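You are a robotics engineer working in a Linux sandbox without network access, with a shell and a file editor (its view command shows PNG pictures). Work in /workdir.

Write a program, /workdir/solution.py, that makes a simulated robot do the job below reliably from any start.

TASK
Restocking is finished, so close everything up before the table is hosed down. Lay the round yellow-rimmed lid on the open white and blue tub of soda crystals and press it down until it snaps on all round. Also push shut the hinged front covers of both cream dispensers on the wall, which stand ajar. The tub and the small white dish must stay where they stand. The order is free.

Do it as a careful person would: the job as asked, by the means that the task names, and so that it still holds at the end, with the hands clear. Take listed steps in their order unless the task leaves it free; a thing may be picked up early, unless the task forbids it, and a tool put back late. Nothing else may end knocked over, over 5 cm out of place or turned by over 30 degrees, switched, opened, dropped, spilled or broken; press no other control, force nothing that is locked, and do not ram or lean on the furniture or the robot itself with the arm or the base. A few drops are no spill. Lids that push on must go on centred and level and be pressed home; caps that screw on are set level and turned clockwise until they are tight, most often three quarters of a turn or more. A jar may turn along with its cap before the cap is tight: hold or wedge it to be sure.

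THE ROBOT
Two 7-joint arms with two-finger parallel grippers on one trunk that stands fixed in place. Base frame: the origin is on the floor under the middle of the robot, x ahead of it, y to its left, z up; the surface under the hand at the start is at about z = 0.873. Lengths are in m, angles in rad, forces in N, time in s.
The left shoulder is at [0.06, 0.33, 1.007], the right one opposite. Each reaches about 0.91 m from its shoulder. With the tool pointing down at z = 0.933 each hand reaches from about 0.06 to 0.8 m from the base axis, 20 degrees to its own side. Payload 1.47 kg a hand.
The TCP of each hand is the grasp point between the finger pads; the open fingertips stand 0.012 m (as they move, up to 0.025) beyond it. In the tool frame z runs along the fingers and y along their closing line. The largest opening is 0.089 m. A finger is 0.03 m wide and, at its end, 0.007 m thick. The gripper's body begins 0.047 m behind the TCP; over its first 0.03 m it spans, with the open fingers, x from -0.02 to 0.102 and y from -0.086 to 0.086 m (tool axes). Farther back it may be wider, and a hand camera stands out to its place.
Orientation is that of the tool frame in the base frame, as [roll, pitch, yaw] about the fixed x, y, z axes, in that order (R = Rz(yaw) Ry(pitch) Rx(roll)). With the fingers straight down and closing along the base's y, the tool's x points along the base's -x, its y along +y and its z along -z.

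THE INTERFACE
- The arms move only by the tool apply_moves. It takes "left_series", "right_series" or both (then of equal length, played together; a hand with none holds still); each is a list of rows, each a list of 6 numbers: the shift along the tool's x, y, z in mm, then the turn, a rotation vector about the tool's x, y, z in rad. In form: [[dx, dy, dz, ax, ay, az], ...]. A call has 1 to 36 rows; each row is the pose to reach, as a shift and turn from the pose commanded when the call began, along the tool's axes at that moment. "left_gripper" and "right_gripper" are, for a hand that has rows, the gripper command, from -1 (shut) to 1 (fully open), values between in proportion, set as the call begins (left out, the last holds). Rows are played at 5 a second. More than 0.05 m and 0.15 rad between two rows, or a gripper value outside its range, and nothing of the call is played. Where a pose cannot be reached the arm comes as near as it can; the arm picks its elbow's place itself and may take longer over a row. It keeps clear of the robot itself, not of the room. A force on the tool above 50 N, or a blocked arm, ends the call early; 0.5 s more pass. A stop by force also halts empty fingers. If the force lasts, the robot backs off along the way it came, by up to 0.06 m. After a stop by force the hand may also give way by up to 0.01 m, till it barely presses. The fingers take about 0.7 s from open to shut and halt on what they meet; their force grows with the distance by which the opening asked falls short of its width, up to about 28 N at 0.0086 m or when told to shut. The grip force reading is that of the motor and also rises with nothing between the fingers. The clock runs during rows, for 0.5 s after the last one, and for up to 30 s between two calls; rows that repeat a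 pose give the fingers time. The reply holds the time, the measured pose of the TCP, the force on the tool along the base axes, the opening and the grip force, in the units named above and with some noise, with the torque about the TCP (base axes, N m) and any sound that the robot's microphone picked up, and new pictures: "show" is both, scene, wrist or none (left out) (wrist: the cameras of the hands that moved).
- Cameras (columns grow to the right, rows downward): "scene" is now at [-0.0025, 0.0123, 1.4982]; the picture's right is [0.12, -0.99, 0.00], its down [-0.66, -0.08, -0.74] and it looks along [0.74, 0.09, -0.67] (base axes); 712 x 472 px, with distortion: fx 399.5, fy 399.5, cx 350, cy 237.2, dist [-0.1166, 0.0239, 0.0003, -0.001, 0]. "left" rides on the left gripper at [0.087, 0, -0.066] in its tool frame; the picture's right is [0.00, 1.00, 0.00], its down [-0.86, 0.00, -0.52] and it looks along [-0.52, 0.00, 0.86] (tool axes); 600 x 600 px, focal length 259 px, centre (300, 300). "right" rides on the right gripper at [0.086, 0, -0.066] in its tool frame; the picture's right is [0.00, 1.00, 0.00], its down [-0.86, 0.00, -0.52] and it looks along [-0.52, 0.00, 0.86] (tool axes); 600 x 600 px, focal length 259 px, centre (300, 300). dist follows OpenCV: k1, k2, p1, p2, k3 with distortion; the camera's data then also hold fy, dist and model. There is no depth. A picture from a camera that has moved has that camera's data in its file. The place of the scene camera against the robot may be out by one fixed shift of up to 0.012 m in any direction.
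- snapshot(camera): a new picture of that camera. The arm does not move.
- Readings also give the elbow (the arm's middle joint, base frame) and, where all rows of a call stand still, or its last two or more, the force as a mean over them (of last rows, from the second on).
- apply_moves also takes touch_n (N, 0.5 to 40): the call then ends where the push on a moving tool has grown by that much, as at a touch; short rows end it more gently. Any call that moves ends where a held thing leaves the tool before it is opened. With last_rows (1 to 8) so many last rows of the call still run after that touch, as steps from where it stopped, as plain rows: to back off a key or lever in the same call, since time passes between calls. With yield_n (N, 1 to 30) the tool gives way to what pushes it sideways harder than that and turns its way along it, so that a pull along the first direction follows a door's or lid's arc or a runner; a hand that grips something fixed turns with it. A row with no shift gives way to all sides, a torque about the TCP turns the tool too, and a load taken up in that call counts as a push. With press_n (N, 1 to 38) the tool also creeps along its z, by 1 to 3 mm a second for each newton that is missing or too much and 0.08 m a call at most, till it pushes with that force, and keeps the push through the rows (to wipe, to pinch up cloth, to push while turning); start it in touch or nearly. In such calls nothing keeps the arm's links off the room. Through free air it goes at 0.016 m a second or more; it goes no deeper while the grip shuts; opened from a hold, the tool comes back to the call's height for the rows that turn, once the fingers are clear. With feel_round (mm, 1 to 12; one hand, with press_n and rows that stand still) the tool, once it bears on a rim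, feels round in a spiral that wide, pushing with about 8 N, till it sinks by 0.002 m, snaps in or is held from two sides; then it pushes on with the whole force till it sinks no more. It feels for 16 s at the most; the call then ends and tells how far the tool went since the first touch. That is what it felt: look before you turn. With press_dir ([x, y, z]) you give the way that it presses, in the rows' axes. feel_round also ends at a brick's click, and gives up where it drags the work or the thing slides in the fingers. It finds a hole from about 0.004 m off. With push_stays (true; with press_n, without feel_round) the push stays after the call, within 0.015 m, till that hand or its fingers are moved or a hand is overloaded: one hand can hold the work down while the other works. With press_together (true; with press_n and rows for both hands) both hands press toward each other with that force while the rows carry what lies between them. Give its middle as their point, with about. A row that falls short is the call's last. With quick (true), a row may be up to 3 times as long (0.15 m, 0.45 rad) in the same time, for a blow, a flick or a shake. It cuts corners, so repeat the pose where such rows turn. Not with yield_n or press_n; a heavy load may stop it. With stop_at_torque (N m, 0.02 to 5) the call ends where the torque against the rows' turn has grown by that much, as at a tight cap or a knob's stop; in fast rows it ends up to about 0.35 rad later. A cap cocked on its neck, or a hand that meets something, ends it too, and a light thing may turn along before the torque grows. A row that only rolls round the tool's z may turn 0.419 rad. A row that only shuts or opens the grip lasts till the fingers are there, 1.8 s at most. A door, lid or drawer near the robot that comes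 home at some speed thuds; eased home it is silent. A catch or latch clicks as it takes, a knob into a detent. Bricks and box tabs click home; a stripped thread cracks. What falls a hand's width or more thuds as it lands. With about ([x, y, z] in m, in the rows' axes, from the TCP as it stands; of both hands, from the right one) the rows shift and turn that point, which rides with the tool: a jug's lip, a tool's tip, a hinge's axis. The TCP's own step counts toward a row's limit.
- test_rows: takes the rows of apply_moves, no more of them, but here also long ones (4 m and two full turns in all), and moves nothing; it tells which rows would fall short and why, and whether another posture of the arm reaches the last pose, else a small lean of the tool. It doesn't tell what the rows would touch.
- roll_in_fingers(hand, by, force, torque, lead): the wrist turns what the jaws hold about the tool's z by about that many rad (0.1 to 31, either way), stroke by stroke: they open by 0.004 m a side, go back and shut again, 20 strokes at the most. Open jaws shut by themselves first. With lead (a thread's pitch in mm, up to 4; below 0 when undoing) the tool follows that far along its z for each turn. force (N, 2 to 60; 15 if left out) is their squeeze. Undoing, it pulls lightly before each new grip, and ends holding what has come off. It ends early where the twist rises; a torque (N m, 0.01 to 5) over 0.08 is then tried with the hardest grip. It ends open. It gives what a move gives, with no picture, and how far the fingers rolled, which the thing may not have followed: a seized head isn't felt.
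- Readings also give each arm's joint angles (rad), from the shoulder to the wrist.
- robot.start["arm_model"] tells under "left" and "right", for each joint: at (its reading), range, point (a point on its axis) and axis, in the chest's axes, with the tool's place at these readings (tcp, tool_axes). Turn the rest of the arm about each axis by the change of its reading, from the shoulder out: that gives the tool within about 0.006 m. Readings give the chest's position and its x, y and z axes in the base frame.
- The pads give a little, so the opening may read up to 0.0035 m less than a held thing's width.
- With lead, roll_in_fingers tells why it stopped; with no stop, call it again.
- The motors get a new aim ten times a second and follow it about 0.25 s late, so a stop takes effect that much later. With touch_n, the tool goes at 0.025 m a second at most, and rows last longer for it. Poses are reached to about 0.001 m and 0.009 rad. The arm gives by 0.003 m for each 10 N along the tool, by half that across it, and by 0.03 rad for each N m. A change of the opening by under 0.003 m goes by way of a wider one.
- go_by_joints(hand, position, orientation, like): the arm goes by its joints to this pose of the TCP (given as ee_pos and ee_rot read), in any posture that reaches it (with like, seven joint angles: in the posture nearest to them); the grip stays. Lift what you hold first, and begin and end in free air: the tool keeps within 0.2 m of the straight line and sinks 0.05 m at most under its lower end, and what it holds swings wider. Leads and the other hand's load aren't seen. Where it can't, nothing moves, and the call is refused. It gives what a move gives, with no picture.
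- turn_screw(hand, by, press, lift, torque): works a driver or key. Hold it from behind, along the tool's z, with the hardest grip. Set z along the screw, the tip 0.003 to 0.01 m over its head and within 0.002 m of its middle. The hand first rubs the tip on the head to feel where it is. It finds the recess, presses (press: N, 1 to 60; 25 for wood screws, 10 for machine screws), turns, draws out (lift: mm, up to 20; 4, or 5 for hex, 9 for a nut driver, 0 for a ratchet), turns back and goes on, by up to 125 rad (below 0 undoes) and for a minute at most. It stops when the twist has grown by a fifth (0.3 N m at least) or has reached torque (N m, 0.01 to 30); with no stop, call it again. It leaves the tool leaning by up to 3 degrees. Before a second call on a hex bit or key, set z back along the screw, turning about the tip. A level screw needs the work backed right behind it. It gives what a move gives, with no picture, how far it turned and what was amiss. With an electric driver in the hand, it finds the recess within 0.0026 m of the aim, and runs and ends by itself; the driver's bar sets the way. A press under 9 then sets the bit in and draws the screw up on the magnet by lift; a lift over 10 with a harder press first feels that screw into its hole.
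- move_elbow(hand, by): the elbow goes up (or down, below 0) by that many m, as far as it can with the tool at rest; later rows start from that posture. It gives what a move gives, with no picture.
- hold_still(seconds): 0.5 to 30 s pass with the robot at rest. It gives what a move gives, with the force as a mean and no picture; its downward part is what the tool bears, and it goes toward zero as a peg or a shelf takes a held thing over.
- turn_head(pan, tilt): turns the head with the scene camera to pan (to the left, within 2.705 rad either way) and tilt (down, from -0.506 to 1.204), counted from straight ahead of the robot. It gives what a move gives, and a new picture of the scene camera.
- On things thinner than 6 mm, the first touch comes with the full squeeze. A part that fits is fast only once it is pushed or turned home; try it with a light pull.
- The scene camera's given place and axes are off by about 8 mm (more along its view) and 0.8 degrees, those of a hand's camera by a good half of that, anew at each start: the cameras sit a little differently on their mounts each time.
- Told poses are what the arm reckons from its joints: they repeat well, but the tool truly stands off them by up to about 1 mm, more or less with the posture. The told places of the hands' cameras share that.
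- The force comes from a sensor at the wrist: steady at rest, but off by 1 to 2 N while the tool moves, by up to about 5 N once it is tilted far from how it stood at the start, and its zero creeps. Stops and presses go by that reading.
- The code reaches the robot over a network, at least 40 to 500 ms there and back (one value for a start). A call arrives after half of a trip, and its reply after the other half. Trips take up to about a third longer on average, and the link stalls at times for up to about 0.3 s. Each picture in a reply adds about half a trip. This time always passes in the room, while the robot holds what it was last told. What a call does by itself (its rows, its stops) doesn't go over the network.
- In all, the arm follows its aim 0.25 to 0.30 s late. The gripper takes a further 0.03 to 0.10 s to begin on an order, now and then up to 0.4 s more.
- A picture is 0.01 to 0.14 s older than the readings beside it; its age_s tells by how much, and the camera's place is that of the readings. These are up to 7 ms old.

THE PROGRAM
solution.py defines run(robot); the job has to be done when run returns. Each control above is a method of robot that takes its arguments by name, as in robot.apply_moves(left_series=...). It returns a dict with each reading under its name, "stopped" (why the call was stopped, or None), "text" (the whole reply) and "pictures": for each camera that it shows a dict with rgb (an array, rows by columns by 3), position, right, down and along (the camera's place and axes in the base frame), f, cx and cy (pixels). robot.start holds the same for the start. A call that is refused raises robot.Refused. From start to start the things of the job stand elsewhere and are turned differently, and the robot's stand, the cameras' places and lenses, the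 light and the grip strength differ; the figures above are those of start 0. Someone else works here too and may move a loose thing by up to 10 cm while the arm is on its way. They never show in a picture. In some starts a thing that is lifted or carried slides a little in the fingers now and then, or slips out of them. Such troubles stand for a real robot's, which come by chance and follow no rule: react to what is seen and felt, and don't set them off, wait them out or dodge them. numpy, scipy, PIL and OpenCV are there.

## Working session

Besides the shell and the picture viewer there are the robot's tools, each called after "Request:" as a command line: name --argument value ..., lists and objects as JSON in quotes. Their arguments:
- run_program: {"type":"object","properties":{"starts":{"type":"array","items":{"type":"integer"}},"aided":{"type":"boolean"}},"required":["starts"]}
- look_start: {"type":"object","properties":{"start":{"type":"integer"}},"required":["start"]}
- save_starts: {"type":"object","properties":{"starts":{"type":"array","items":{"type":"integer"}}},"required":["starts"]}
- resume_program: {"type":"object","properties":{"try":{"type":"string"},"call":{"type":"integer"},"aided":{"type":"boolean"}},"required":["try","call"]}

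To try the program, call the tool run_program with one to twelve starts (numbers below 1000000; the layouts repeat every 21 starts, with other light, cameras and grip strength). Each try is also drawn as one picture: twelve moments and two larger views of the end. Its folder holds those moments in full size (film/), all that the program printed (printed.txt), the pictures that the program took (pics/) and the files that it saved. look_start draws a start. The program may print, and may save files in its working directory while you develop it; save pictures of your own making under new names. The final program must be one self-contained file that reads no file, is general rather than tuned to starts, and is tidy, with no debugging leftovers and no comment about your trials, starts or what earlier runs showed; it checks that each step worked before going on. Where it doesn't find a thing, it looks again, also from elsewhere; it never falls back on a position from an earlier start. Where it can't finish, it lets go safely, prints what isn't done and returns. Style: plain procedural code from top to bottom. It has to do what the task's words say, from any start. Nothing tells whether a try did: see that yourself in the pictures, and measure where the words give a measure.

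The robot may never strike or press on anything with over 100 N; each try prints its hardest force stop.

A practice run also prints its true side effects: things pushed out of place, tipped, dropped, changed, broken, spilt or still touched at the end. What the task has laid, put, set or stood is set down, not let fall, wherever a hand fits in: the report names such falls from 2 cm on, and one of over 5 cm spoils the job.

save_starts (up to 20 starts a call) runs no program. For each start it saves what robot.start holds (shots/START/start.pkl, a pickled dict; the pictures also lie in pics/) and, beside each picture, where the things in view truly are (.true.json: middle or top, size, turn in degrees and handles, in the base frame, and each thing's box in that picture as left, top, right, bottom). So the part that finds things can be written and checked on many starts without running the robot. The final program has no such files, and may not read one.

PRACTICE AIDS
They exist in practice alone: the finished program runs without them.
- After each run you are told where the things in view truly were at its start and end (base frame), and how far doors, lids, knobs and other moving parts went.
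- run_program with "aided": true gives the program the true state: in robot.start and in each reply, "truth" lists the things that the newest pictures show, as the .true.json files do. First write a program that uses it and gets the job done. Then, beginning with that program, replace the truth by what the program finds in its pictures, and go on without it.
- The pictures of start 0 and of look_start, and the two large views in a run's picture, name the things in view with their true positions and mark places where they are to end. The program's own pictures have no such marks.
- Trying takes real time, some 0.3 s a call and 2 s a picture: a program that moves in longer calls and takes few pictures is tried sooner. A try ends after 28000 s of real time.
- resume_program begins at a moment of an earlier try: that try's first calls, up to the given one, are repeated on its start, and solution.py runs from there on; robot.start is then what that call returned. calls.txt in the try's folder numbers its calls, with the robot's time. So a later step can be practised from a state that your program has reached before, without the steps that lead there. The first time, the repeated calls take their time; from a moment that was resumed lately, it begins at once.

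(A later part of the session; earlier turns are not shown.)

Request:
run_program --starts '[2002,2003,2004,2005,2006,2007,2008,2009,2010,2011,2012,2013]'

```text
start 2002: the program ran to its end; ended at 210 s after 88 calls; force stops 0; side effects: none; picture: runs/012_start2002/film.png
truly, at the start (base frame, m): sanitiser dispenser cover middle [0.825, 0.302, 1.247], turned to 45.0 degrees (shut 0.0, open 110.0); soda crystals tub middle [0.613, 0.253, 0.927], turned -139.0 degrees; soap dispenser cover middle [0.825, 0.412, 1.247], turned to 45.0 degrees (shut 0.0, open 110.0); lid middle [0.37, 0.15, 0.914], turned -90.0 degrees
truly, at the end (base frame, m): sanitiser dispenser cover middle [0.859, 0.288, 1.247], turned to -0.0 degrees (shut 0.0, open 110.0); soda crystals tub middle [0.615, 0.252, 0.927], turned -139.0 degrees; soap dispenser cover middle [0.859, 0.398, 1.247], turned to -0.0 degrees (shut 0.0, open 110.0); ramekin middle [0.37, 0.15, 0.894], turned -90.0 degrees
truly, parts that move: sanitiser dispenser cover turns from 0 (shut) to 110 (open) degrees: 45 at the start, -0 to 45 on the way, -0 at the end; soap dispenser cover turns from 0 (shut) to 110 (open) degrees: 45 at the start, -0 to 45 on the way, -0 at the end; cold supply tap turns from 0 (shut) to 90 (open) degrees: 0 at the start, 0 to 0 on the way, 0 at the end; spout tap turns from 0 (shut) to 90 (open) degrees: 0 at the start, 0 to 0 on the way, 0 at the end; swing spout turns from -50 (shut) to 50 (open) degrees: 0 at the start, 0 to 0 on the way, 0 at the end; spray trigger turns from 0 (shut) to 22 (open) degrees: -0 at the start, -0 to -0 on the way, -0 at the end; spray gun turns from 0 (shut) to 24 (open) degrees: -0 at the start, -0 to -0 on the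 way, -0 at the end; soap dispenser lever turns from 0 (shut) to 14 (open) degrees: -0 at the start, -0 to -0 on the way, -0 at the end
The lid is snapped on and both covers are shut.

start 2003: the program ran to its end; ended at 209 s after 87 calls; force stops 0; side effects: none; picture: runs/012_start2003/film.png
truly, at the start (base frame, m): sanitiser dispenser cover middle [0.825, 0.302, 1.247], turned to 45.0 degrees (shut 0.0, open 110.0); soda crystals tub middle [0.616, 0.253, 0.927], turned -112.0 degrees; soap dispenser cover middle [0.825, 0.412, 1.247], turned to 45.0 degrees (shut 0.0, open 110.0)
truly, at the end (base frame, m): sanitiser dispenser cover middle [0.859, 0.288, 1.247], turned to -0.0 degrees (shut 0.0, open 110.0); soda crystals tub middle [0.617, 0.252, 0.927], turned -112.0 degrees; soap dispenser cover middle [0.859, 0.398, 1.247], turned to -0.0 degrees (shut 0.0, open 110.0); ramekin middle [0.37, 0.15, 0.894], turned -90.0 degrees
truly, parts that move: sanitiser dispenser cover turns from 0 (shut) to 110 (open) degrees: 45 at the start, -0 to 45 on the way, -0 at the end; soap dispenser cover turns from 0 (shut) to 110 (open) degrees: 45 at the start, -0 to 45 on the way, -0 at the end; cold supply tap turns from 0 (shut) to 90 (open) degrees: 0 at the start, 0 to 0 on the way, 0 at the end; spout tap turns from 0 (shut) to 90 (open) degrees: 0 at the start, 0 to 0 on the way, 0 at the end; swing spout turns from -50 (shut) to 50 (open) degrees: 0 at the start, 0 to 0 on the way, 0 at the end; spray trigger turns from 0 (shut) to 22 (open) degrees: -0 at the start, -0 to -0 on the way, -0 at the end; spray gun turns from 0 (shut) to 24 (open) degrees: -0 at the start, -0 to -0 on the way, -0 at the end; soap dispenser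 lever turns from 0 (shut) to 14 (open) degrees: -0 at the start, -0 to -0 on the way, -0 at the end
The lid is snapped on and both covers are shut.

start 2004: the program ran to its end; ended at 169 s after 80 calls; force stops 0; side effects: none; picture: runs/012_start2004/film.png
truly, at the start (base frame, m): sanitiser dispenser cover middle [0.825, -0.098, 1.247], turned to 45.0 degrees (shut 0.0, open 110.0); soda crystals tub middle [0.472, 0.057, 0.927], turned 45.0 degrees; soap dispenser cover middle [0.825, 0.012, 1.247], turned to 45.0 degrees (shut 0.0, open 110.0); swing spout middle [0.57, 0.383, 1.192], turned to 0.0 degrees (shut -50.0, open 50.0); lid middle [0.37, -0.25, 0.914], turned -90.0 degrees; ramekin middle [0.37, -0.25, 0.894], turned -90.0 degrees
truly, at the end (base frame, m): sanitiser dispenser cover middle [0.859, -0.112, 1.247], turned to -0.0 degrees (shut 0.0, open 110.0); soda crystals tub middle [0.473, 0.058, 0.927], turned 45.0 degrees; soap dispenser cover middle [0.859, -0.002, 1.247], turned to -0.0 degrees (shut 0.0, open 110.0); swing spout middle [0.57, 0.383, 1.192], turned to 0.0 degrees (shut -50.0, open 50.0); ramekin middle [0.37, -0.25, 0.894], turned -90.0 degrees; spray gun middle [0.626, 0.383, 1.42], turned to -0.0 degrees (shut 0.0, open 24.0); spout tap middle [0.669, 0.383, 1.085], turned to 0.0 degrees (shut 0.0, open 90.0)
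truly, parts that move: sanitiser dispenser cover turns from 0 (shut) to 110 (open) degrees: 45 at the start, -0 to 45 on the way, -0 at the end; soap dispenser cover turns from 0 (shut) to 110 (open) degrees: 45 at the start, -0 to 45 on the way, -0 at the end; swing spout turns from -50 (shut) to 50 (open) degrees: 0 at the start, 0 to 0 on the way, 0 at the end; spout tap turns from 0 (shut) to 90 (open) degrees: 0 at the start, 0 to 0 on the way, 0 at the end; spray gun turns from 0 (shut) to 24 (open) degrees: -0 at the start, -0 to -0 on the way, -0 at the end; cold supply tap turns from 0 (shut) to 90 (open) degrees: 0 at the start, 0 to 0 on the way, 0 at the end; spray trigger turns from 0 (shut) to 22 (open) degrees: -0 at the start, -0 to -0 on the way, -0 at the end; soap dispenser lever turns from 0 (shut) to 14 (open) degrees: -0 at the start, -0 to -0 on the way, -0 at the end
The lid is snapped on and both covers are shut.

start 2005: the program ran to its end; ended at 174 s after 80 calls; force stops 0; side effects: none; picture: runs/012_start2005/film.png
truly, at the start (base frame, m): sanitiser dispenser cover middle [0.825, -0.098, 1.247], turned to 45.0 degrees (shut 0.0, open 110.0); soda crystals tub middle [0.503, -0.104, 0.927], turned -62.0 degrees; soap dispenser cover middle [0.825, 0.012, 1.247], turned to 45.0 degrees (shut 0.0, open 110.0); lid middle [0.37, -0.25, 0.914], turned -90.0 degrees; swing spout middle [0.57, 0.383, 1.192], turned to 0.0 degrees (shut -50.0, open 50.0); spray gun middle [0.626, 0.383, 1.42], turned to -0.0 degrees (shut 0.0, open 24.0)
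truly, at the end (base frame, m): sanitiser dispenser cover middle [0.859, -0.112, 1.247], turned to -0.0 degrees (shut 0.0, open 110.0); soda crystals tub middle [0.506, -0.103, 0.927], turned -62.0 degrees; soap dispenser cover middle [0.859, -0.002, 1.247], turned to -0.0 degrees (shut 0.0, open 110.0); swing spout middle [0.57, 0.383, 1.192], turned to 0.0 degrees (shut -50.0, open 50.0); ramekin middle [0.37, -0.25, 0.894], turned -90.0 degrees; spray gun middle [0.626, 0.383, 1.42], turned to -0.0 degrees (shut 0.0, open 24.0); spout tap middle [0.669, 0.383, 1.085], turned to 0.0 degrees (shut 0.0, open 90.0)
truly, parts that move: sanitiser dispenser cover turns from 0 (shut) to 110 (open) degrees: 45 at the start, -0 to 45 on the way, -0 at the end; soap dispenser cover turns from 0 (shut) to 110 (open) degrees: 45 at the start, -0 to 45 on the way, -0 at the end; swing spout turns from -50 (shut) to 50 (open) degrees: 0 at the start, 0 to 0 on the way, 0 at the end; spray gun turns from 0 (shut) to 24 (open) degrees: -0 at the start, -0 to -0 on the way, -0 at the end; spout tap turns from 0 (shut) to 90 (open) degrees: 0 at the start, 0 to 0 on the way, 0 at the end; soap dispenser lever turns from 0 (shut) to 14 (open) degrees: -0 at the start, -0 to -0 on the way, -0 at the end; sanitiser dispenser lever turns from 0 (shut) to 14 (open) degrees: -0 at the start, -0 to -0 on the way, -0 at the end; spray trigger turns from 0 (shut) to 22 (open) degrees: -0 at the start, -0 to -0 on the way, -0 at the end
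The lid is snapped on and both covers are shut.

start 2006: the program ran to its end; ended at 212 s after 98 calls; force stops 0; side effects: none; picture: runs/012_start2006/film.png
truly, at the start (base frame, m): sanitiser dispenser cover middle [0.825, -0.198, 1.247], turned to 45.0 degrees (shut 0.0, open 110.0); soda crystals tub middle [0.53, -0.222, 0.927], turned 173.0 degrees; soap dispenser cover middle [0.825, -0.088, 1.247], turned to 45.0 degrees (shut 0.0, open 110.0); swing spout middle [0.57, 0.283, 1.192], turned to 0.0 degrees (shut -50.0, open 50.0); spray gun middle [0.626, 0.283, 1.42], turned to -0.0 degrees (shut 0.0, open 24.0); lid middle [0.37, -0.35, 0.914], turned -90.0 degrees
truly, at the end (base frame, m): sanitiser dispenser cover middle [0.859, -0.212, 1.247], turned to -0.0 degrees (shut 0.0, open 110.0); soda crystals tub middle [0.533, -0.222, 0.927], turned 174.0 degrees; soap dispenser cover middle [0.859, -0.102, 1.247], turned to -0.0 degrees (shut 0.0, open 110.0); swing spout middle [0.57, 0.283, 1.192], turned to 0.0 degrees (shut -50.0, open 50.0); ramekin middle [0.37, -0.35, 0.894], turned -90.0 degrees; lid middle [0.533, -0.222, 0.979], turned -90.0 degrees; spray gun middle [0.626, 0.283, 1.42], turned to -0.0 degrees (shut 0.0, open 24.0); spout tap middle [0.669, 0.283, 1.085], turned to 0.0 degrees (shut 0.0, open 90.0)
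truly, parts that move: sanitiser dispenser cover turns from 0 (shut) to 110 (open) degrees: 45 at the start, -0 to 45 on the way, -0 at the end; soap dispenser cover turns from 0 (shut) to 110 (open) degrees: 45 at the start, -0 to 45 on the way, -0 at the end; swing spout turns from -50 (shut) to 50 (open) degrees: 0 at the start, 0 to 0 on the way, 0 at the end; spray gun turns from 0 (shut) to 24 (open) degrees: -0 at the start, -0 to -0 on the way, -0 at the end; spout tap turns from 0 (shut) to 90 (open) degrees: 0 at the start, 0 to 0 on the way, 0 at the end; cold supply tap turns from 0 (shut) to 90 (open) degrees: 0 at the start, 0 to 0 on the way, 0 at the end; spray trigger turns from 0 (shut) to 22 (open) degrees: -0 at the start, -0 to -0 on the way, -0 at the end; soap dispenser lever turns from 0 (shut) to 14 (open) degrees: -0 at the start, -0 to -0 on the way, -0 at the end
The lid is snapped on and both covers are shut.

start 2007: the program ran to its end; ended at 290 s after 130 calls; force stops 0; side effects: none; picture: runs/012_start2007/film.png
truly, at the start (base frame, m): sanitiser dispenser cover middle [0.825, 0.302, 1.247], turned to 45.0 degrees (shut 0.0, open 110.0); soda crystals tub middle [0.313, 0.45, 0.927], turned 9.0 degrees; soap dispenser cover middle [0.825, 0.412, 1.247], turned to 45.0 degrees (shut 0.0, open 110.0); lid middle [0.37, 0.15, 0.914], turned -90.0 degrees
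truly, at the end (base frame, m): sanitiser dispenser cover middle [0.859, 0.288, 1.247], turned to -0.0 degrees (shut 0.0, open 110.0); soda crystals tub middle [0.315, 0.45, 0.927], turned 9.0 degrees; soap dispenser cover middle [0.859, 0.398, 1.247], turned to -0.0 degrees (shut 0.0, open 110.0); lid middle [0.315, 0.45, 0.979], turned -89.0 degrees; ramekin middle [0.37, 0.152, 0.894], turned -90.0 degrees
truly, parts that move: sanitiser dispenser cover turns from 0 (shut) to 110 (open) degrees: 45 at the start, -0 to 45 on the way, -0 at the end; soap dispenser cover turns from 0 (shut) to 110 (open) degrees: 45 at the start, -0 to 45 on the way, -0 at the end; swing spout turns from -50 (shut) to 50 (open) degrees: 0 at the start, 0 to 0 on the way, 0 at the end; spray trigger turns from 0 (shut) to 22 (open) degrees: -0 at the start, -0 to -0 on the way, -0 at the end; spray gun turns from 0 (shut) to 24 (open) degrees: -0 at the start, -0 to -0 on the way, -0 at the end; spout tap turns from 0 (shut) to 90 (open) degrees: 0 at the start, 0 to 0 on the way, 0 at the end; cold supply tap turns from 0 (shut) to 90 (open) degrees: 0 at the start, 0 to 0 on the way, 0 at the end; soap dispenser lever turns from 0 (shut) to 14 (open) degrees: -0 at the start, -0 to -0 on the way, -0 at the end
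The lid is snapped on and both covers are shut.

start 2008: the program ran to its end; ended at 210 s after 81 calls; force stops 0; side effects: none; picture: runs/012_start2008/film.png
truly, at the start (base frame, m): sanitiser dispenser cover middle [0.825, -0.198, 1.247], turned to 45.0 degrees (shut 0.0, open 110.0); soda crystals tub middle [0.399, -0.17, 0.927], turned -151.0 degrees; soap dispenser cover middle [0.825, -0.088, 1.247], turned to 45.0 degrees (shut 0.0, open 110.0); swing spout middle [0.57, 0.283, 1.192], turned to 0.0 degrees (shut -50.0, open 50.0); spray gun middle [0.626, 0.283, 1.42], turned to -0.0 degrees (shut 0.0, open 24.0); lid middle [0.37, -0.35, 0.914], turned -90.0 degrees
truly, at the end (base frame, m): sanitiser dispenser cover middle [0.859, -0.212, 1.247], turned to -0.0 degrees (shut 0.0, open 110.0); soda crystals tub middle [0.402, -0.169, 0.927], turned -151.0 degrees; soap dispenser cover middle [0.859, -0.102, 1.247], turned to -0.0 degrees (shut 0.0, open 110.0); swing spout middle [0.57, 0.283, 1.192], turned to 0.0 degrees (shut -50.0, open 50.0); ramekin middle [0.37, -0.35, 0.894], turned -90.0 degrees; lid middle [0.402, -0.169, 0.979], turned -90.0 degrees; spray gun middle [0.626, 0.283, 1.42], turned to -0.0 degrees (shut 0.0, open 24.0); spout tap middle [0.669, 0.283, 1.085], turned to 0.0 degrees (shut 0.0, open 90.0)
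truly, parts that move: sanitiser dispenser cover turns from 0 (shut) to 110 (open) degrees: 45 at the start, -0 to 45 on the way, -0 at the end; soap dispenser cover turns from 0 (shut) to 110 (open) degrees: 45 at the start, -0 to 45 on the way, -0 at the end; swing spout turns from -50 (shut) to 50 (open) degrees: 0 at the start, 0 to 0 on the way, 0 at the end; spray gun turns from 0 (shut) to 24 (open) degrees: -0 at the start, -0 to -0 on the way, -0 at the end; spout tap turns from 0 (shut) to 90 (open) degrees: 0 at the start, 0 to 0 on the way, 0 at the end; spray trigger turns from 0 (shut) to 22 (open) degrees: -0 at the start, -0 to -0 on the way, -0 at the end; cold supply tap turns from 0 (shut) to 90 (open) degrees: 0 at the start, 0 to 0 on the way, 0 at the end; soap dispenser lever turns from 0 (shut) to 14 (open) degrees: -0 at the start, -0 to -0 on the way, -0 at the end
The lid is snapped on and both covers are shut.

start 2009: the program ran to its end; ended at 205 s after 97 calls; force stops 0; side effects: none; picture: runs/012_start2009/film.png
truly, at the start (base frame, m): sanitiser dispenser cover middle [0.825, -0.198, 1.247], turned to 45.0 degrees (shut 0.0, open 110.0); soda crystals tub middle [0.525, -0.198, 0.927], turned 75.0 degrees; soap dispenser cover middle [0.825, -0.088, 1.247], turned to 45.0 degrees (shut 0.0, open 110.0); swing spout middle [0.57, 0.283, 1.192], turned to 0.0 degrees (shut -50.0, open 50.0); spray gun middle [0.626, 0.283, 1.42], turned to -0.0 degrees (shut 0.0, open 24.0); lid middle [0.37, -0.35, 0.914], turned -90.0 degrees
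truly, at the end (base frame, m): sanitiser dispenser cover middle [0.859, -0.212, 1.247], turned to -0.0 degrees (shut 0.0, open 110.0); soda crystals tub middle [0.527, -0.198, 0.927], turned 76.0 degrees; soap dispenser cover middle [0.859, -0.102, 1.247], turned to -0.0 degrees (shut 0.0, open 110.0); swing spout middle [0.57, 0.283, 1.192], turned to 0.0 degrees (shut -50.0, open 50.0); ramekin middle [0.37, -0.35, 0.894], turned -90.0 degrees; lid middle [0.527, -0.198, 0.979], turned -90.0 degrees; spray gun middle [0.626, 0.283, 1.42], turned to -0.0 degrees (shut 0.0, open 24.0); spout tap middle [0.669, 0.283, 1.085], turned to 0.0 degrees (shut 0.0, open 90.0)
truly, parts that move: sanitiser dispenser cover turns from 0 (shut) to 110 (open) degrees: 45 at the start, -0 to 45 on the way, -0 at the end; soap dispenser cover turns from 0 (shut) to 110 (open) degrees: 45 at the start, -0 to 45 on the way, -0 at the end; swing spout turns from -50 (shut) to 50 (open) degrees: 0 at the start, 0 to 0 on the way, 0 at the end; spray gun turns from 0 (shut) to 24 (open) degrees: -0 at the start, -0 to -0 on the way, -0 at the end; spout tap turns from 0 (shut) to 90 (open) degrees: 0 at the start, 0 to 0 on the way, 0 at the end; cold supply tap turns from 0 (shut) to 90 (open) degrees: 0 at the start, 0 to 0 on the way, 0 at the end; soap dispenser lever turns from 0 (shut) to 14 (open) degrees: -0 at the start, -0 to -0 on the way, -0 at the end; spray trigger turns from 0 (shut) to 22 (open) degrees: -0 at the start, -0 to -0 on the way, -0 at the end
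The lid is snapped on and both covers are shut.

start 2010: the program ran to its end; ended at 219 s after 88 calls; force stops 0; side effects: none; picture: runs/012_start2010/film.png
truly, at the start (base frame, m): sanitiser dispenser cover middle [0.825, 0.302, 1.247], turned to 45.0 degrees (shut 0.0, open 110.0); soda crystals tub middle [0.604, 0.352, 0.927], turned 109.0 degrees; soap dispenser cover middle [0.825, 0.412, 1.247], turned to 45.0 degrees (shut 0.0, open 110.0); lid middle [0.37, 0.15, 0.914], turned -90.0 degrees
truly, at the end (base frame, m): sanitiser dispenser cover middle [0.859, 0.288, 1.247], turned to -0.0 degrees (shut 0.0, open 110.0); soda crystals tub middle [0.606, 0.352, 0.927], turned 109.0 degrees; soap dispenser cover middle [0.859, 0.398, 1.247], turned to -0.0 degrees (shut 0.0, open 110.0); lid middle [0.606, 0.352, 0.979], turned -91.0 degrees; ramekin middle [0.37, 0.15, 0.894], turned -90.0 degrees
truly, parts that move: sanitiser dispenser cover turns from 0 (shut) to 110 (open) degrees: 45 at the start, -0 to 45 on the way, -0 at the end; soap dispenser cover turns from 0 (shut) to 110 (open) degrees: 45 at the start, -0 to 45 on the way, -0 at the end; swing spout turns from -50 (shut) to 50 (open) degrees: 0 at the start, 0 to 0 on the way, 0 at the end; spout tap turns from 0 (shut) to 90 (open) degrees: 0 at the start, 0 to 0 on the way, 0 at the end; cold supply tap turns from 0 (shut) to 90 (open) degrees: 0 at the start, 0 to 0 on the way, 0 at the end; spray trigger turns from 0 (shut) to 22 (open) degrees: -0 at the start, -0 to -0 on the way, -0 at the end; spray gun turns from 0 (shut) to 24 (open) degrees: -0 at the start, -0 to -0 on the way, -0 at the end; soap dispenser lever turns from 0 (shut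) to 14 (open) degrees: -0 at the start, -0 to -0 on the way, -0 at the end
The lid is snapped on and both covers are shut.

start 2011: the program ran to its end; ended at 176 s after 82 calls; force stops 0; side effects: none; picture: runs/012_start2011/film.png
truly, at the start (base frame, m): sanitiser dispenser cover middle [0.825, -0.198, 1.247], turned to 45.0 degrees (shut 0.0, open 110.0); soda crystals tub middle [0.398, -0.155, 0.927], turned -64.0 degrees; soap dispenser cover middle [0.825, -0.088, 1.247], turned to 45.0 degrees (shut 0.0, open 110.0); swing spout middle [0.57, 0.283, 1.192], turned to 0.0 degrees (shut -50.0, open 50.0); spray gun middle [0.626, 0.283, 1.42], turned to -0.0 degrees (shut 0.0, open 24.0); lid middle [0.37, -0.35, 0.914], turned -90.0 degrees
truly, at the end (base frame, m): sanitiser dispenser cover middle [0.859, -0.212, 1.247], turned to -0.0 degrees (shut 0.0, open 110.0); soda crystals tub middle [0.402, -0.156, 0.927], turned -64.0 degrees; soap dispenser cover middle [0.859, -0.102, 1.247], turned to -0.0 degrees (shut 0.0, open 110.0); swing spout middle [0.57, 0.283, 1.192], turned to 0.0 degrees (shut -50.0, open 50.0); ramekin middle [0.37, -0.35, 0.894], turned -90.0 degrees; lid middle [0.402, -0.156, 0.979], turned -89.0 degrees; spray gun middle [0.626, 0.283, 1.42], turned to -0.0 degrees (shut 0.0, open 24.0); spout tap middle [0.669, 0.283, 1.085], turned to 0.0 degrees (shut 0.0, open 90.0)
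truly, parts that move: sanitiser dispenser cover turns from 0 (shut) to 110 (open) degrees: 45 at the start, -0 to 45 on the way, -0 at the end; soap dispenser cover turns from 0 (shut) to 110 (open) degrees: 45 at the start, -0 to 45 on the way, -0 at the end; swing spout turns from -50 (shut) to 50 (open) degrees: 0 at the start, 0 to 0 on the way, 0 at the end; spray gun turns from 0 (shut) to 24 (open) degrees: -0 at the start, -0 to -0 on the way, -0 at the end; spout tap turns from 0 (shut) to 90 (open) degrees: 0 at the start, 0 to 0 on the way, 0 at the end; spray trigger turns from 0 (shut) to 22 (open) degrees: -0 at the start, -0 to -0 on the way, -0 at the end; cold supply tap turns from 0 (shut) to 90 (open) degrees: 0 at the start, 0 to 0 on the way, 0 at the end; soap dispenser lever turns from 0 (shut) to 14 (open) degrees: -0 at the start, -0 to -0 on the way, -0 at the end
The lid is snapped on and both covers are shut.

start 2012: the program ran to its end; ended at 208 s after 87 calls; force stops 0; side effects: none; picture: runs/012_start2012/film.png
truly, at the start (base frame, m): sanitiser dispenser cover middle [0.825, 0.302, 1.247], turned to 45.0 degrees (shut 0.0, open 110.0); soda crystals tub middle [0.527, 0.449, 0.927], turned 94.0 degrees; soap dispenser cover middle [0.825, 0.412, 1.247], turned to 45.0 degrees (shut 0.0, open 110.0); lid middle [0.37, 0.15, 0.914], turned -90.0 degrees
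truly, at the end (base frame, m): sanitiser dispenser cover middle [0.859, 0.288, 1.247], turned to -0.0 degrees (shut 0.0, open 110.0); soda crystals tub middle [0.53, 0.449, 0.927], turned 93.0 degrees; soap dispenser cover middle [0.859, 0.398, 1.247], turned to -0.0 degrees (shut 0.0, open 110.0); lid middle [0.53, 0.449, 0.979], turned -91.0 degrees; ramekin middle [0.37, 0.15, 0.894], turned -90.0 degrees
truly, parts that move: sanitiser dispenser cover turns from 0 (shut) to 110 (open) degrees: 45 at the start, -0 to 45 on the way, -0 at the end; soap dispenser cover turns from 0 (shut) to 110 (open) degrees: 45 at the start, -0 to 45 on the way, -0 at the end; swing spout turns from -50 (shut) to 50 (open) degrees: 0 at the start, 0 to 0 on the way, 0 at the end; cold supply tap turns from 0 (shut) to 90 (open) degrees: 0 at the start, 0 to 0 on the way, 0 at the end; spout tap turns from 0 (shut) to 90 (open) degrees: 0 at the start, 0 to 0 on the way, 0 at the end; spray trigger turns from 0 (shut) to 22 (open) degrees: -0 at the start, -0 to -0 on the way, -0 at the end; spray gun turns from 0 (shut) to 24 (open) degrees: -0 at the start, -0 to -0 on the way, -0 at the end; soap dispenser lever turns from 0 (shut) to 14 (open) degrees: -0 at the start, -0 to -0 on the way, -0 at the end
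The lid is snapped on and both covers are shut.

start 2013: the program ran to its end; ended at 196 s after 80 calls; force stops 0; side effects: none; picture: runs/012_start2013/film.png
truly, at the start (base frame, m): sanitiser dispenser cover middle [0.825, -0.198, 1.247], turned to 45.0 degrees (shut 0.0, open 110.0); soda crystals tub middle [0.542, -0.045, 0.927], turned -25.0 degrees; soap dispenser cover middle [0.825, -0.088, 1.247], turned to 45.0 degrees (shut 0.0, open 110.0); swing spout middle [0.57, 0.283, 1.192], turned to 0.0 degrees (shut -50.0, open 50.0); spray gun middle [0.626, 0.283, 1.42], turned to -0.0 degrees (shut 0.0, open 24.0); lid middle [0.37, -0.35, 0.914], turned -90.0 degrees
truly, at the end (base frame, m): sanitiser dispenser cover middle [0.859, -0.212, 1.247], turned to -0.0 degrees (shut 0.0, open 110.0); soda crystals tub middle [0.543, -0.044, 0.927], turned -26.0 degrees; soap dispenser cover middle [0.859, -0.102, 1.247], turned to -0.0 degrees (shut 0.0, open 110.0); swing spout middle [0.57, 0.283, 1.192], turned to 0.0 degrees (shut -50.0, open 50.0); ramekin middle [0.37, -0.351, 0.894], turned -90.0 degrees; spray gun middle [0.626, 0.283, 1.42], turned to -0.0 degrees (shut 0.0, open 24.0); spout tap middle [0.669, 0.283, 1.085], turned to 0.0 degrees (shut 0.0, open 90.0)
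truly, parts that move: sanitiser dispenser cover turns from 0 (shut) to 110 (open) degrees: 45 at the start, -0 to 45 on the way, -0 at the end; soap dispenser cover turns from 0 (shut) to 110 (open) degrees: 45 at the start, -0 to 45 on the way, -0 at the end; swing spout turns from -50 (shut) to 50 (open) degrees: 0 at the start, 0 to 0 on the way, 0 at the end; spray gun turns from 0 (shut) to 24 (open) degrees: -0 at the start, -0 to -0 on the way, -0 at the end; spout tap turns from 0 (shut) to 90 (open) degrees: 0 at the start, 0 to 0 on the way, 0 at the end; cold supply tap turns from 0 (shut) to 90 (open) degrees: 0 at the start, 0 to 0 on the way, 0 at the end; spray trigger turns from 0 (shut) to 22 (open) degrees: -0 at the start, -0 to -0 on the way, -0 at the end; soap dispenser lever turns from 0 (shut) to 14 (open) degrees: -0 at the start, -0 to -0 on the way, -0 at the end
The lid is snapped on and both covers are shut.
```

```bash
cd /workdir && python dev/sm.py 012 && ls runs 2>/dev/null | tail -30; ls
```

```text
2002 plan0.5(right,90,90,90)) calr0.1 held(0,-2,72|0.72) held(0,-1,72|0.76) call0.3 insp(0.4,-0.4,-0.1,t0.3|0.64) !snap press26T insp(0.1,-0.2,-1.3,t0.3|0.66) cov45|0.84 !thud cov1|0.86 cov49|0.85 !thud cov1|0.92
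2003 plan0.8(right,90,90,90)) calr0.2 held(0,1,72|0.89) held(0,1,72|0.89) call0.3 insp(0.3,0.1,0.0,t0.0|0.78) !snap press26T insp(0.1,-0.3,-1.4,t0.0|0.72) cov39|0.83 !thud cov1|0.89 cov49|0.87 !thud cov0|0.95
2004 plan0.7(right,90,90,90)) calr0.3 held(1,2,72|0.79) held(1,3,72|0.80) insp(0.2,-1.0,0.7,t0.2|0.75) !snap press26T insp(0.2,-0.3,-1.0,t0.2|0.74) cov39|0.81 !thud cov-0|0.94 cov49|0.84 !thud cov-1|0.92
2005 plan0.6(right,90,90,90)) calr0.4 held(0,-2,71|0.70) held(1,-2,71|0.72) insp(-0.2,0.5,-0.4,t0.2|0.74) !snap press26T insp(-0.2,0.8,-1.6,t0.1|0.76) cov40|0.85 !thud cov1|0.83 cov48|0.69 !thud cov-0|0.88
2006 plan0.9(right,90,90,90)) calr2.8 held(-1,-1,72|0.80) held(-0,-1,72|0.80) insp(-0.5,2.3,2.1,t3.2|0.88) press7F insp(-0.7,2.1,2.1,t3.1|0.91) insp(-0.5,0.4,-0.5,t0.5|0.88) !snap press26T insp(-0.6,0.7,-1.6,t0.4|0.89) cov49|0.72 !thud cov1|0.83 cov49|0.85 !thud cov0|0.90
2007 plan0.8(right,90,90,90)) calr0.3 TUB 0.17 6 held(0,0,70|0.83) TUB] 0.2 6 held(-0,0,71|0.88) TUB] 0.2 6 held(0,0,70|0.88) TUB 0.21 6 held(-0,-0,71|0.86) TUB] 0.2 6 held(-0,1,70|0.86) TUB 0.22 6 held(-0,0,70|0.86) plan0.8(right,90,90,90)) TUB] 0.2 6 held(-0,-1,72|0.84) TUB 0.22 6 held(-0,0,72|0.83) held(-1,-0,72|0.80) held(-1,0,72|0.83) call0.4 insp(0.6,-1.3,-1.1,t0.4|0.91) !snap press26T insp(0.6,-1.1,-2.2,t0.4|0.89) cov44|0.85 !thud cov0|0.90 cov48|0.75 !thud cov-0|0.88
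2008 plan0.5(right,90,90,90)) calr0.5 held(0,-1,72|0.82) held(0,0,72|0.79) insp(-0.1,-0.4,0.4,t0.3|0.91) !snap press26T insp(0.1,0.1,-1.3,t0.2|0.89) cov39|0.77 !thud cov2|0.89 cov49|0.87 cov-1|0.88
2009 plan1.0(right,90,90,90)) calr0.4 held(0,-0,73|0.76) held(0,-2,72|0.68) insp(0.1,0.9,3.7,t3.2|0.78) press7F insp(0.4,0.7,3.5,t2.8|0.79) insp(0.3,-0.9,0.7,t0.6|0.79) !snap press26T insp(0.4,-0.9,-0.4,t0.6|0.79) cov39|0.80 !thud cov-0|0.88 cov48|0.85 !thud cov1|0.97
2010 plan0.6(right,90,90,90)) calr0.2 held(0,0,71|0.79) held(0,-0,71|0.78) call0.2 insp(-0.3,0.8,0.4,t0.4|0.88) !snap press26T insp(-0.2,0.8,-0.6,t0.3|0.92) cov44|0.84 !thud cov2|0.81 cov48|0.81 !thud cov-0|0.93
2011 plan0.7(right,90,90,90)) calr0.7 held(-0,1,72|0.82) held(-0,0,73|0.77) insp(-0.2,2.5,-2.6,t0.4|0.76) !snap press26T insp(-0.1,2.4,-3.8,t0.3|0.74) cov49|0.82 cov1|0.85 cov49|0.86 !thud cov-0|0.90
2012 plan0.8(right,90,90,90)) calr0.3 held(-0,2,72|0.71) held(-0,3,72|0.73) call0.7 insp(1.0,-1.1,-1.4,t0.4|0.90) !snap press26T insp(0.9,-0.7,-2.6,t0.5|0.88) cov36|0.82 !thud cov-0|0.82 cov49|0.79 !thud cov-1|0.88
2013 plan0.6(right,90,90,90)) calr0.3 held(-1,1,71|0.82) held(-1,0,70|0.86) insp(0.3,0.1,0.1,t0.3|0.68) !snap press26T insp(0.1,-0.1,-0.8,t0.2|0.67) cov39|0.77 !thud cov1|0.81 cov48|0.86 !thud cov0|0.93
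009_start11
009_start12
009_start13
009_start2
009_start3
009_start4
009_start5
009_start6
009_start7
009_start8
009_start9
010_start100
011_start105
011_start107
011_start108
011_start109
011_start110
011_start111
012_start2002
012_start2003
012_start2004
012_start2005
012_start2006
012_start2007
012_start2008
012_start2009
012_start2010
012_start2011
012_start2012
012_start2013
dev
pics
runs
shots
solution.py
start0
```

```bash
cd /workdir && cat dev/p_motion.py dev/p_const.py
```

```text
import numpy as np
import cv2
from scipy.spatial.transform import Rotation
from scipy.optimize import least_squares
from scipy.ndimage import map_coordinates

UP = np.array([0.0, 0.0, 1.0])
HANDS = ("left", "right")
SIDE, OTHER = {"left": 1, "right": -1}, {"left": "right", "right": "left"}
TABLE_Z = 0.873
MAX_OPENING, FINGER_WIDTH, TIP = 0.0889, 0.03, 0.024
#CONST
state = {}
np.set_printoptions(precision=4, suppress=True, linewidth=250)  # DEV


def unit(v):
    return np.asarray(v, float) / np.linalg.norm(v)


def heading(degrees):
    return np.array([np.cos(np.radians(degrees)), np.sin(np.radians(degrees)), 0.0])


def frame(z, x):
    z = unit(z)
    x = unit(x - z * np.dot(x, z))
    return np.column_stack([x, np.cross(z, x), z])


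def aim(azimuth, dip, roll=0.0):
    """Tool axes for fingers that point along the azimuth and dip below level; at roll 0 the camera is on top."""
    ahead, dip = heading(azimuth), np.radians(dip)
    axes = frame(ahead * np.cos(dip) - UP * np.sin(dip), ahead * np.sin(dip) + UP * np.cos(dip))
    return axes @ Rotation.from_euler("z", roll, degrees=True).as_matrix()


def tool_pose(hand):
    reading = state["reading"]
    return np.array(reading[hand + "_ee_pos"]), Rotation.from_euler("xyz", reading[hand + "_ee_rot"]).as_matrix()


def joints(hand):
    return np.array([state["reading"][hand + "_joint angles"]], float)


def forward(hand, q):
    """Tool place and axes, and the joints' points and axes, for a batch of postures."""
    model = state["arms"][hand]
    turn, shift = np.tile(np.eye(3), (len(q), 1, 1)), np.tile(state["chest"], (len(q), 1))
    points, axes = np.zeros((len(q), 7, 3)), np.zeros((len(q), 7, 3))
    for i in range(7):
        point, axis = np.array(model["point"][i]), unit(model["axis"][i])
        points[:, i], axes[:, i] = turn @ point + shift, turn @ axis
        cross = np.cross(np.eye(3), axis)
        angle = (q[:, i] - model["at"][i])[:, None, None]
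        turn = turn @ (np.eye(3) + np.sin(angle) * cross + (1 - np.cos(angle)) * (cross @ cross))
        shift = points[:, i] - turn @ point
    return turn @ np.array(model["tcp"]) + shift, turn @ np.array(model["tool_axes"]).T, points, axes


def inverse(hand, q, pose, steps):
    """Least-motion steps toward the pose; gives the postures and how far each still is from it."""
    low, high = np.array(state["arms"][hand]["range"]).T
    for step in range(steps + 1):
        place, tool, points, axes = forward(hand, q)
        twist = Rotation.from_matrix(pose[1] @ tool.transpose(0, 2, 1)).as_rotvec()
        error = np.hstack([pose[0] - place, 0.3 * twist])
        if step == steps:
            return q, np.linalg.norm(error, axis=1)
        jacobian = np.concatenate([np.cross(axes, place[:, None] - points), 0.3 * axes], axis=2)
        gram = jacobian.transpose(0, 2, 1) @ jacobian + 1e-4 * np.eye(6)
        change = (jacobian @ np.linalg.solve(gram, error[:, :, None]))[:, :, 0]
        q = np.clip(q + change / np.maximum(1, 2 * np.abs(change).max(axis=1, keepdims=True)), low, high)


def spheres(hand, q):
    """Balls that cover the arm; the last three cover the hand."""
    place, tool, points, axes = forward(hand, q)
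    elbow, wrist, across = points[:, 3], points[:, 4], axes[:, 5]
    along = axes[:, 4] * np.sign(np.sum(axes[:, 4] * (wrist - elbow), axis=1, keepdims=True))
    balls = [(elbow, 0.08), (wrist - 0.34 * along, 0.06), (wrist - 0.26 * along, 0.05), (wrist - 0.17 * along, 0.05)]
    balls += [(wrist - back * along + side * across, 0.045) for back in (0, 0.09) for side in (-0.05, 0.05)]
    in_tool = [([0, 0, -0.24], 0.05), ([0, 0, -0.17], 0.045),
               ([0, 0, -0.08], 0.065), ([0.087, 0, -0.066], 0.025), ([0, 0, 0], 0.03)]
    balls += [(place + tool @ np.array(centre, float), radius) for centre, radius in in_tool]
    return np.stack([centre for centre, _ in balls], axis=1), np.array([radius for _, radius in balls])


def clearance(hand, q, near=()):
    """Least gap from the arm to the room and the other arm; the hand itself may come to the things named in near."""
    centres, radii = spheres(hand, q)
    gaps = []
    for name, (low, high) in state["boxes"].items():
        beyond = np.maximum(low - centres, centres - high)
        distance = np.linalg.norm(np.maximum(beyond, 0), axis=2) + np.minimum(beyond.max(axis=2), 0)
        gaps.append((distance - radii)[:, :-3 if name in near else None].min(axis=1))
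    other_centres, other_radii = spheres(OTHER[hand], joints(OTHER[hand]))
    apart = np.linalg.norm(centres[:, :, None] - other_centres[0], axis=3) - radii[:, None] - other_radii
    return np.min(gaps + [apart.min(axis=(1, 2))], axis=0)


def between(start, end, step, turn):
    """Poses along the straight line from start to end, the end included."""
    twist = Rotation.from_matrix(start[1].T @ end[1]).as_rotvec()
    count = int(max(1, np.ceil(np.linalg.norm(end[0] - start[0]) / step), np.ceil(np.linalg.norm(twist) / turn)))
    return [(start[0] + (end[0] - start[0]) * k / count, start[1] @ Rotation.from_rotvec(twist * k / count).as_matrix())
            for k in range(1, count + 1)]


def rehearse(hand, q, poses):
    """Follows straight lines through the poses from each posture; gives the end postures and a rating, good if above 0."""
    low, high = np.array(state["arms"][hand]["range"]).T
    rating = np.full(len(q), 1.0)
    for start, end in zip(poses, poses[1:]):
        for pose in between(start, end, 0.02, 0.07):
            before = q
            q, miss = inverse(hand, q, pose, 3)
            room = (clearance(hand, q, start[2:] + end[2:]) - 0.02) / 0.06
            travel = (np.minimum(q - low, high - q).min(axis=1) - 0.1) / 0.4
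            smooth = (0.45 - np.abs(q - before).max(axis=1)) / 0.25
            rating = np.min([rating, room, travel, smooth, np.where(miss < 0.001, 1, -1)], axis=0)
    return q, rating


def postures(hand, poses):
    """Postures for the first pose from which the rest can be followed, with their ratings, best first."""
    seeds = np.random.default_rng(0).uniform([-1, -0.8, -1, 0.8, -2.8, 0.2, -2.8], [1.8, 1, 1, 2.6, 2.8, 2, 2.8], (60, 7))
    q, miss = inverse(hand, np.vstack([joints(hand), seeds]), poses[0], 25)
    q = q[(miss < 0.001) & (np.abs(q[:, 2]) < 1.7)]
    if len(q) == 0:
        return []
    _, rating = rehearse(hand, q, [poses[0]] + poses)
    liking = rating + 2 * forward(hand, q)[2][:, 3, 2] - 0.04 * np.abs(q - joints(hand)).sum(axis=1)
    return [(q[i], rating[i]) for i in np.argsort(-liking) if rating[i] > 0]


def call(robot, name, **arguments):
    reply = getattr(robot, name)(**arguments)
    state["reading"] = {**state["reading"], **reply}
    state["snapped"] |= any("heard" in words and "snap" in words for words in reply["text"].split("\n"))
    log(name, arguments)  # DEV
    return reply


def slide(robot, hand, poses, step=0.025, turn=0.09, opening=None, rest=1, **options):
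    """Moves the tool along straight lines through the poses; ends early if a call is stopped."""
    path = []
    for end in poses:
        path += between(path[-1] if path else tool_pose(hand), end, step, turn)
    path += [path[-1]] * rest
    if opening is not None:
        options[hand + "_gripper"] = float(np.clip(2 * opening / MAX_OPENING - 1, -1, 1))
    for first in range(0, len(path), 36):
        place, tool = tool_pose(hand)
        rows = [[*(1000 * tool.T @ (p - place)), *Rotation.from_matrix(tool.T @ axes).as_rotvec()]
                for p, axes in path[first:first + 36]]
        reading = call(robot, "apply_moves", **{hand + "_series": np.array(rows).tolist()}, **options)
        if reading["stopped"]:
            break
    return reading


def swing(robot, hand, q, pose):
    """Goes by the joints to the posture if the way there is clear."""
    now = joints(hand)
    gaps = clearance(hand, now + np.linspace(0, 1, 30)[:, None] * (q - now))
    if gaps.min() < min(0.04, gaps[0] - 0.002, gaps[-1] - 0.002):
        return False
    try:
        call(robot, "go_by_joints", hand=hand, position=pose[0].tolist(), like=q.tolist(),
             orientation=Rotation.from_matrix(pose[1]).as_euler("xyz").tolist())
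    except robot.Refused as e:
        out("refused", e)  # DEV
        return False
    return np.linalg.norm(tool_pose(hand)[0] - pose[0]) < 0.01


def rest_pose(hand):
    side = SIDE[hand]
    return np.array([0.27, 0.42 * side, 1.22]), aim(20 * side, 90, 90 * side)


def reach(robot, hand, poses, detour=True):
    """Brings the tool to the first pose, in a posture from which the others can be followed."""
    q, way = rehearse(hand, joints(hand), [tool_pose(hand), poses[0]])
    straight = min(way[0], rehearse(hand, q, poses)[1][0])
    options = [] if straight > 0.8 else postures(hand, poses)
    for q, rating in options[:12]:
        if (straight <= 0 or rating > straight + 0.3) and swing(robot, hand, q, poses[0]):
            return True
    if straight > 0:
        return not slide(robot, hand, poses[:1])["stopped"]
    if options and detour:
        return reach(robot, hand, [rest_pose(hand)], False) and reach(robot, hand, poses, False)
    return False


def log(name, arguments):  # DEV
    r = state["reading"]  # DEV
    if name == "snapshot": return out("  . pic", arguments["camera"])  # DEV
    h = arguments.get("hand") or ("left" if "left_series" in arguments else "right")  # DEV
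    if h + "_ee_pos" not in r: return  # DEV
    extra = [l[:130] for l in r["text"].split("\n") if not l.startswith(("clock", "left_", "right_", "chest", "head", "left joints", "right joints", "hardest", "stops so"))]  # DEV
    out("  .", r["clock"], name[:5], h[0], r[h + "_ee_pos"], np.round(r[h + "_joint angles"], 2).tolist(), "F", r[h + "_contact_force"], "w", r[h + "_grip_width"], *extra)  # DEV
def out(*a):  # DEV
    with open("log.txt", "a") as f: print(*a, file=f)  # DEV
LID_RADIUS, LID_HEIGHT, LID_CORNER = 0.0578, 0.0093, 0.0025
LID_RING, LID_FACE = (0.0423, 0.0482), 0.0028
TUB_RADIUS, TUB_HEIGHT, TUB_TAPER = 0.0548, 0.107, 0.056
TUB_STRIPES = ((-0.0113, -1), (-0.0143, 1), (-0.096, -1), (-0.102, 1))
COVER, WINDOW = (0.0, 0.088, -0.081, 0.0845), (0.031, 0.057, -0.0503, 0.0598)
BAND_HEIGHT, DISPENSER_PITCH = 0.024, 0.11
BAND_TO_HINGE = np.array([-0.01, 0.04, -0.024])
```

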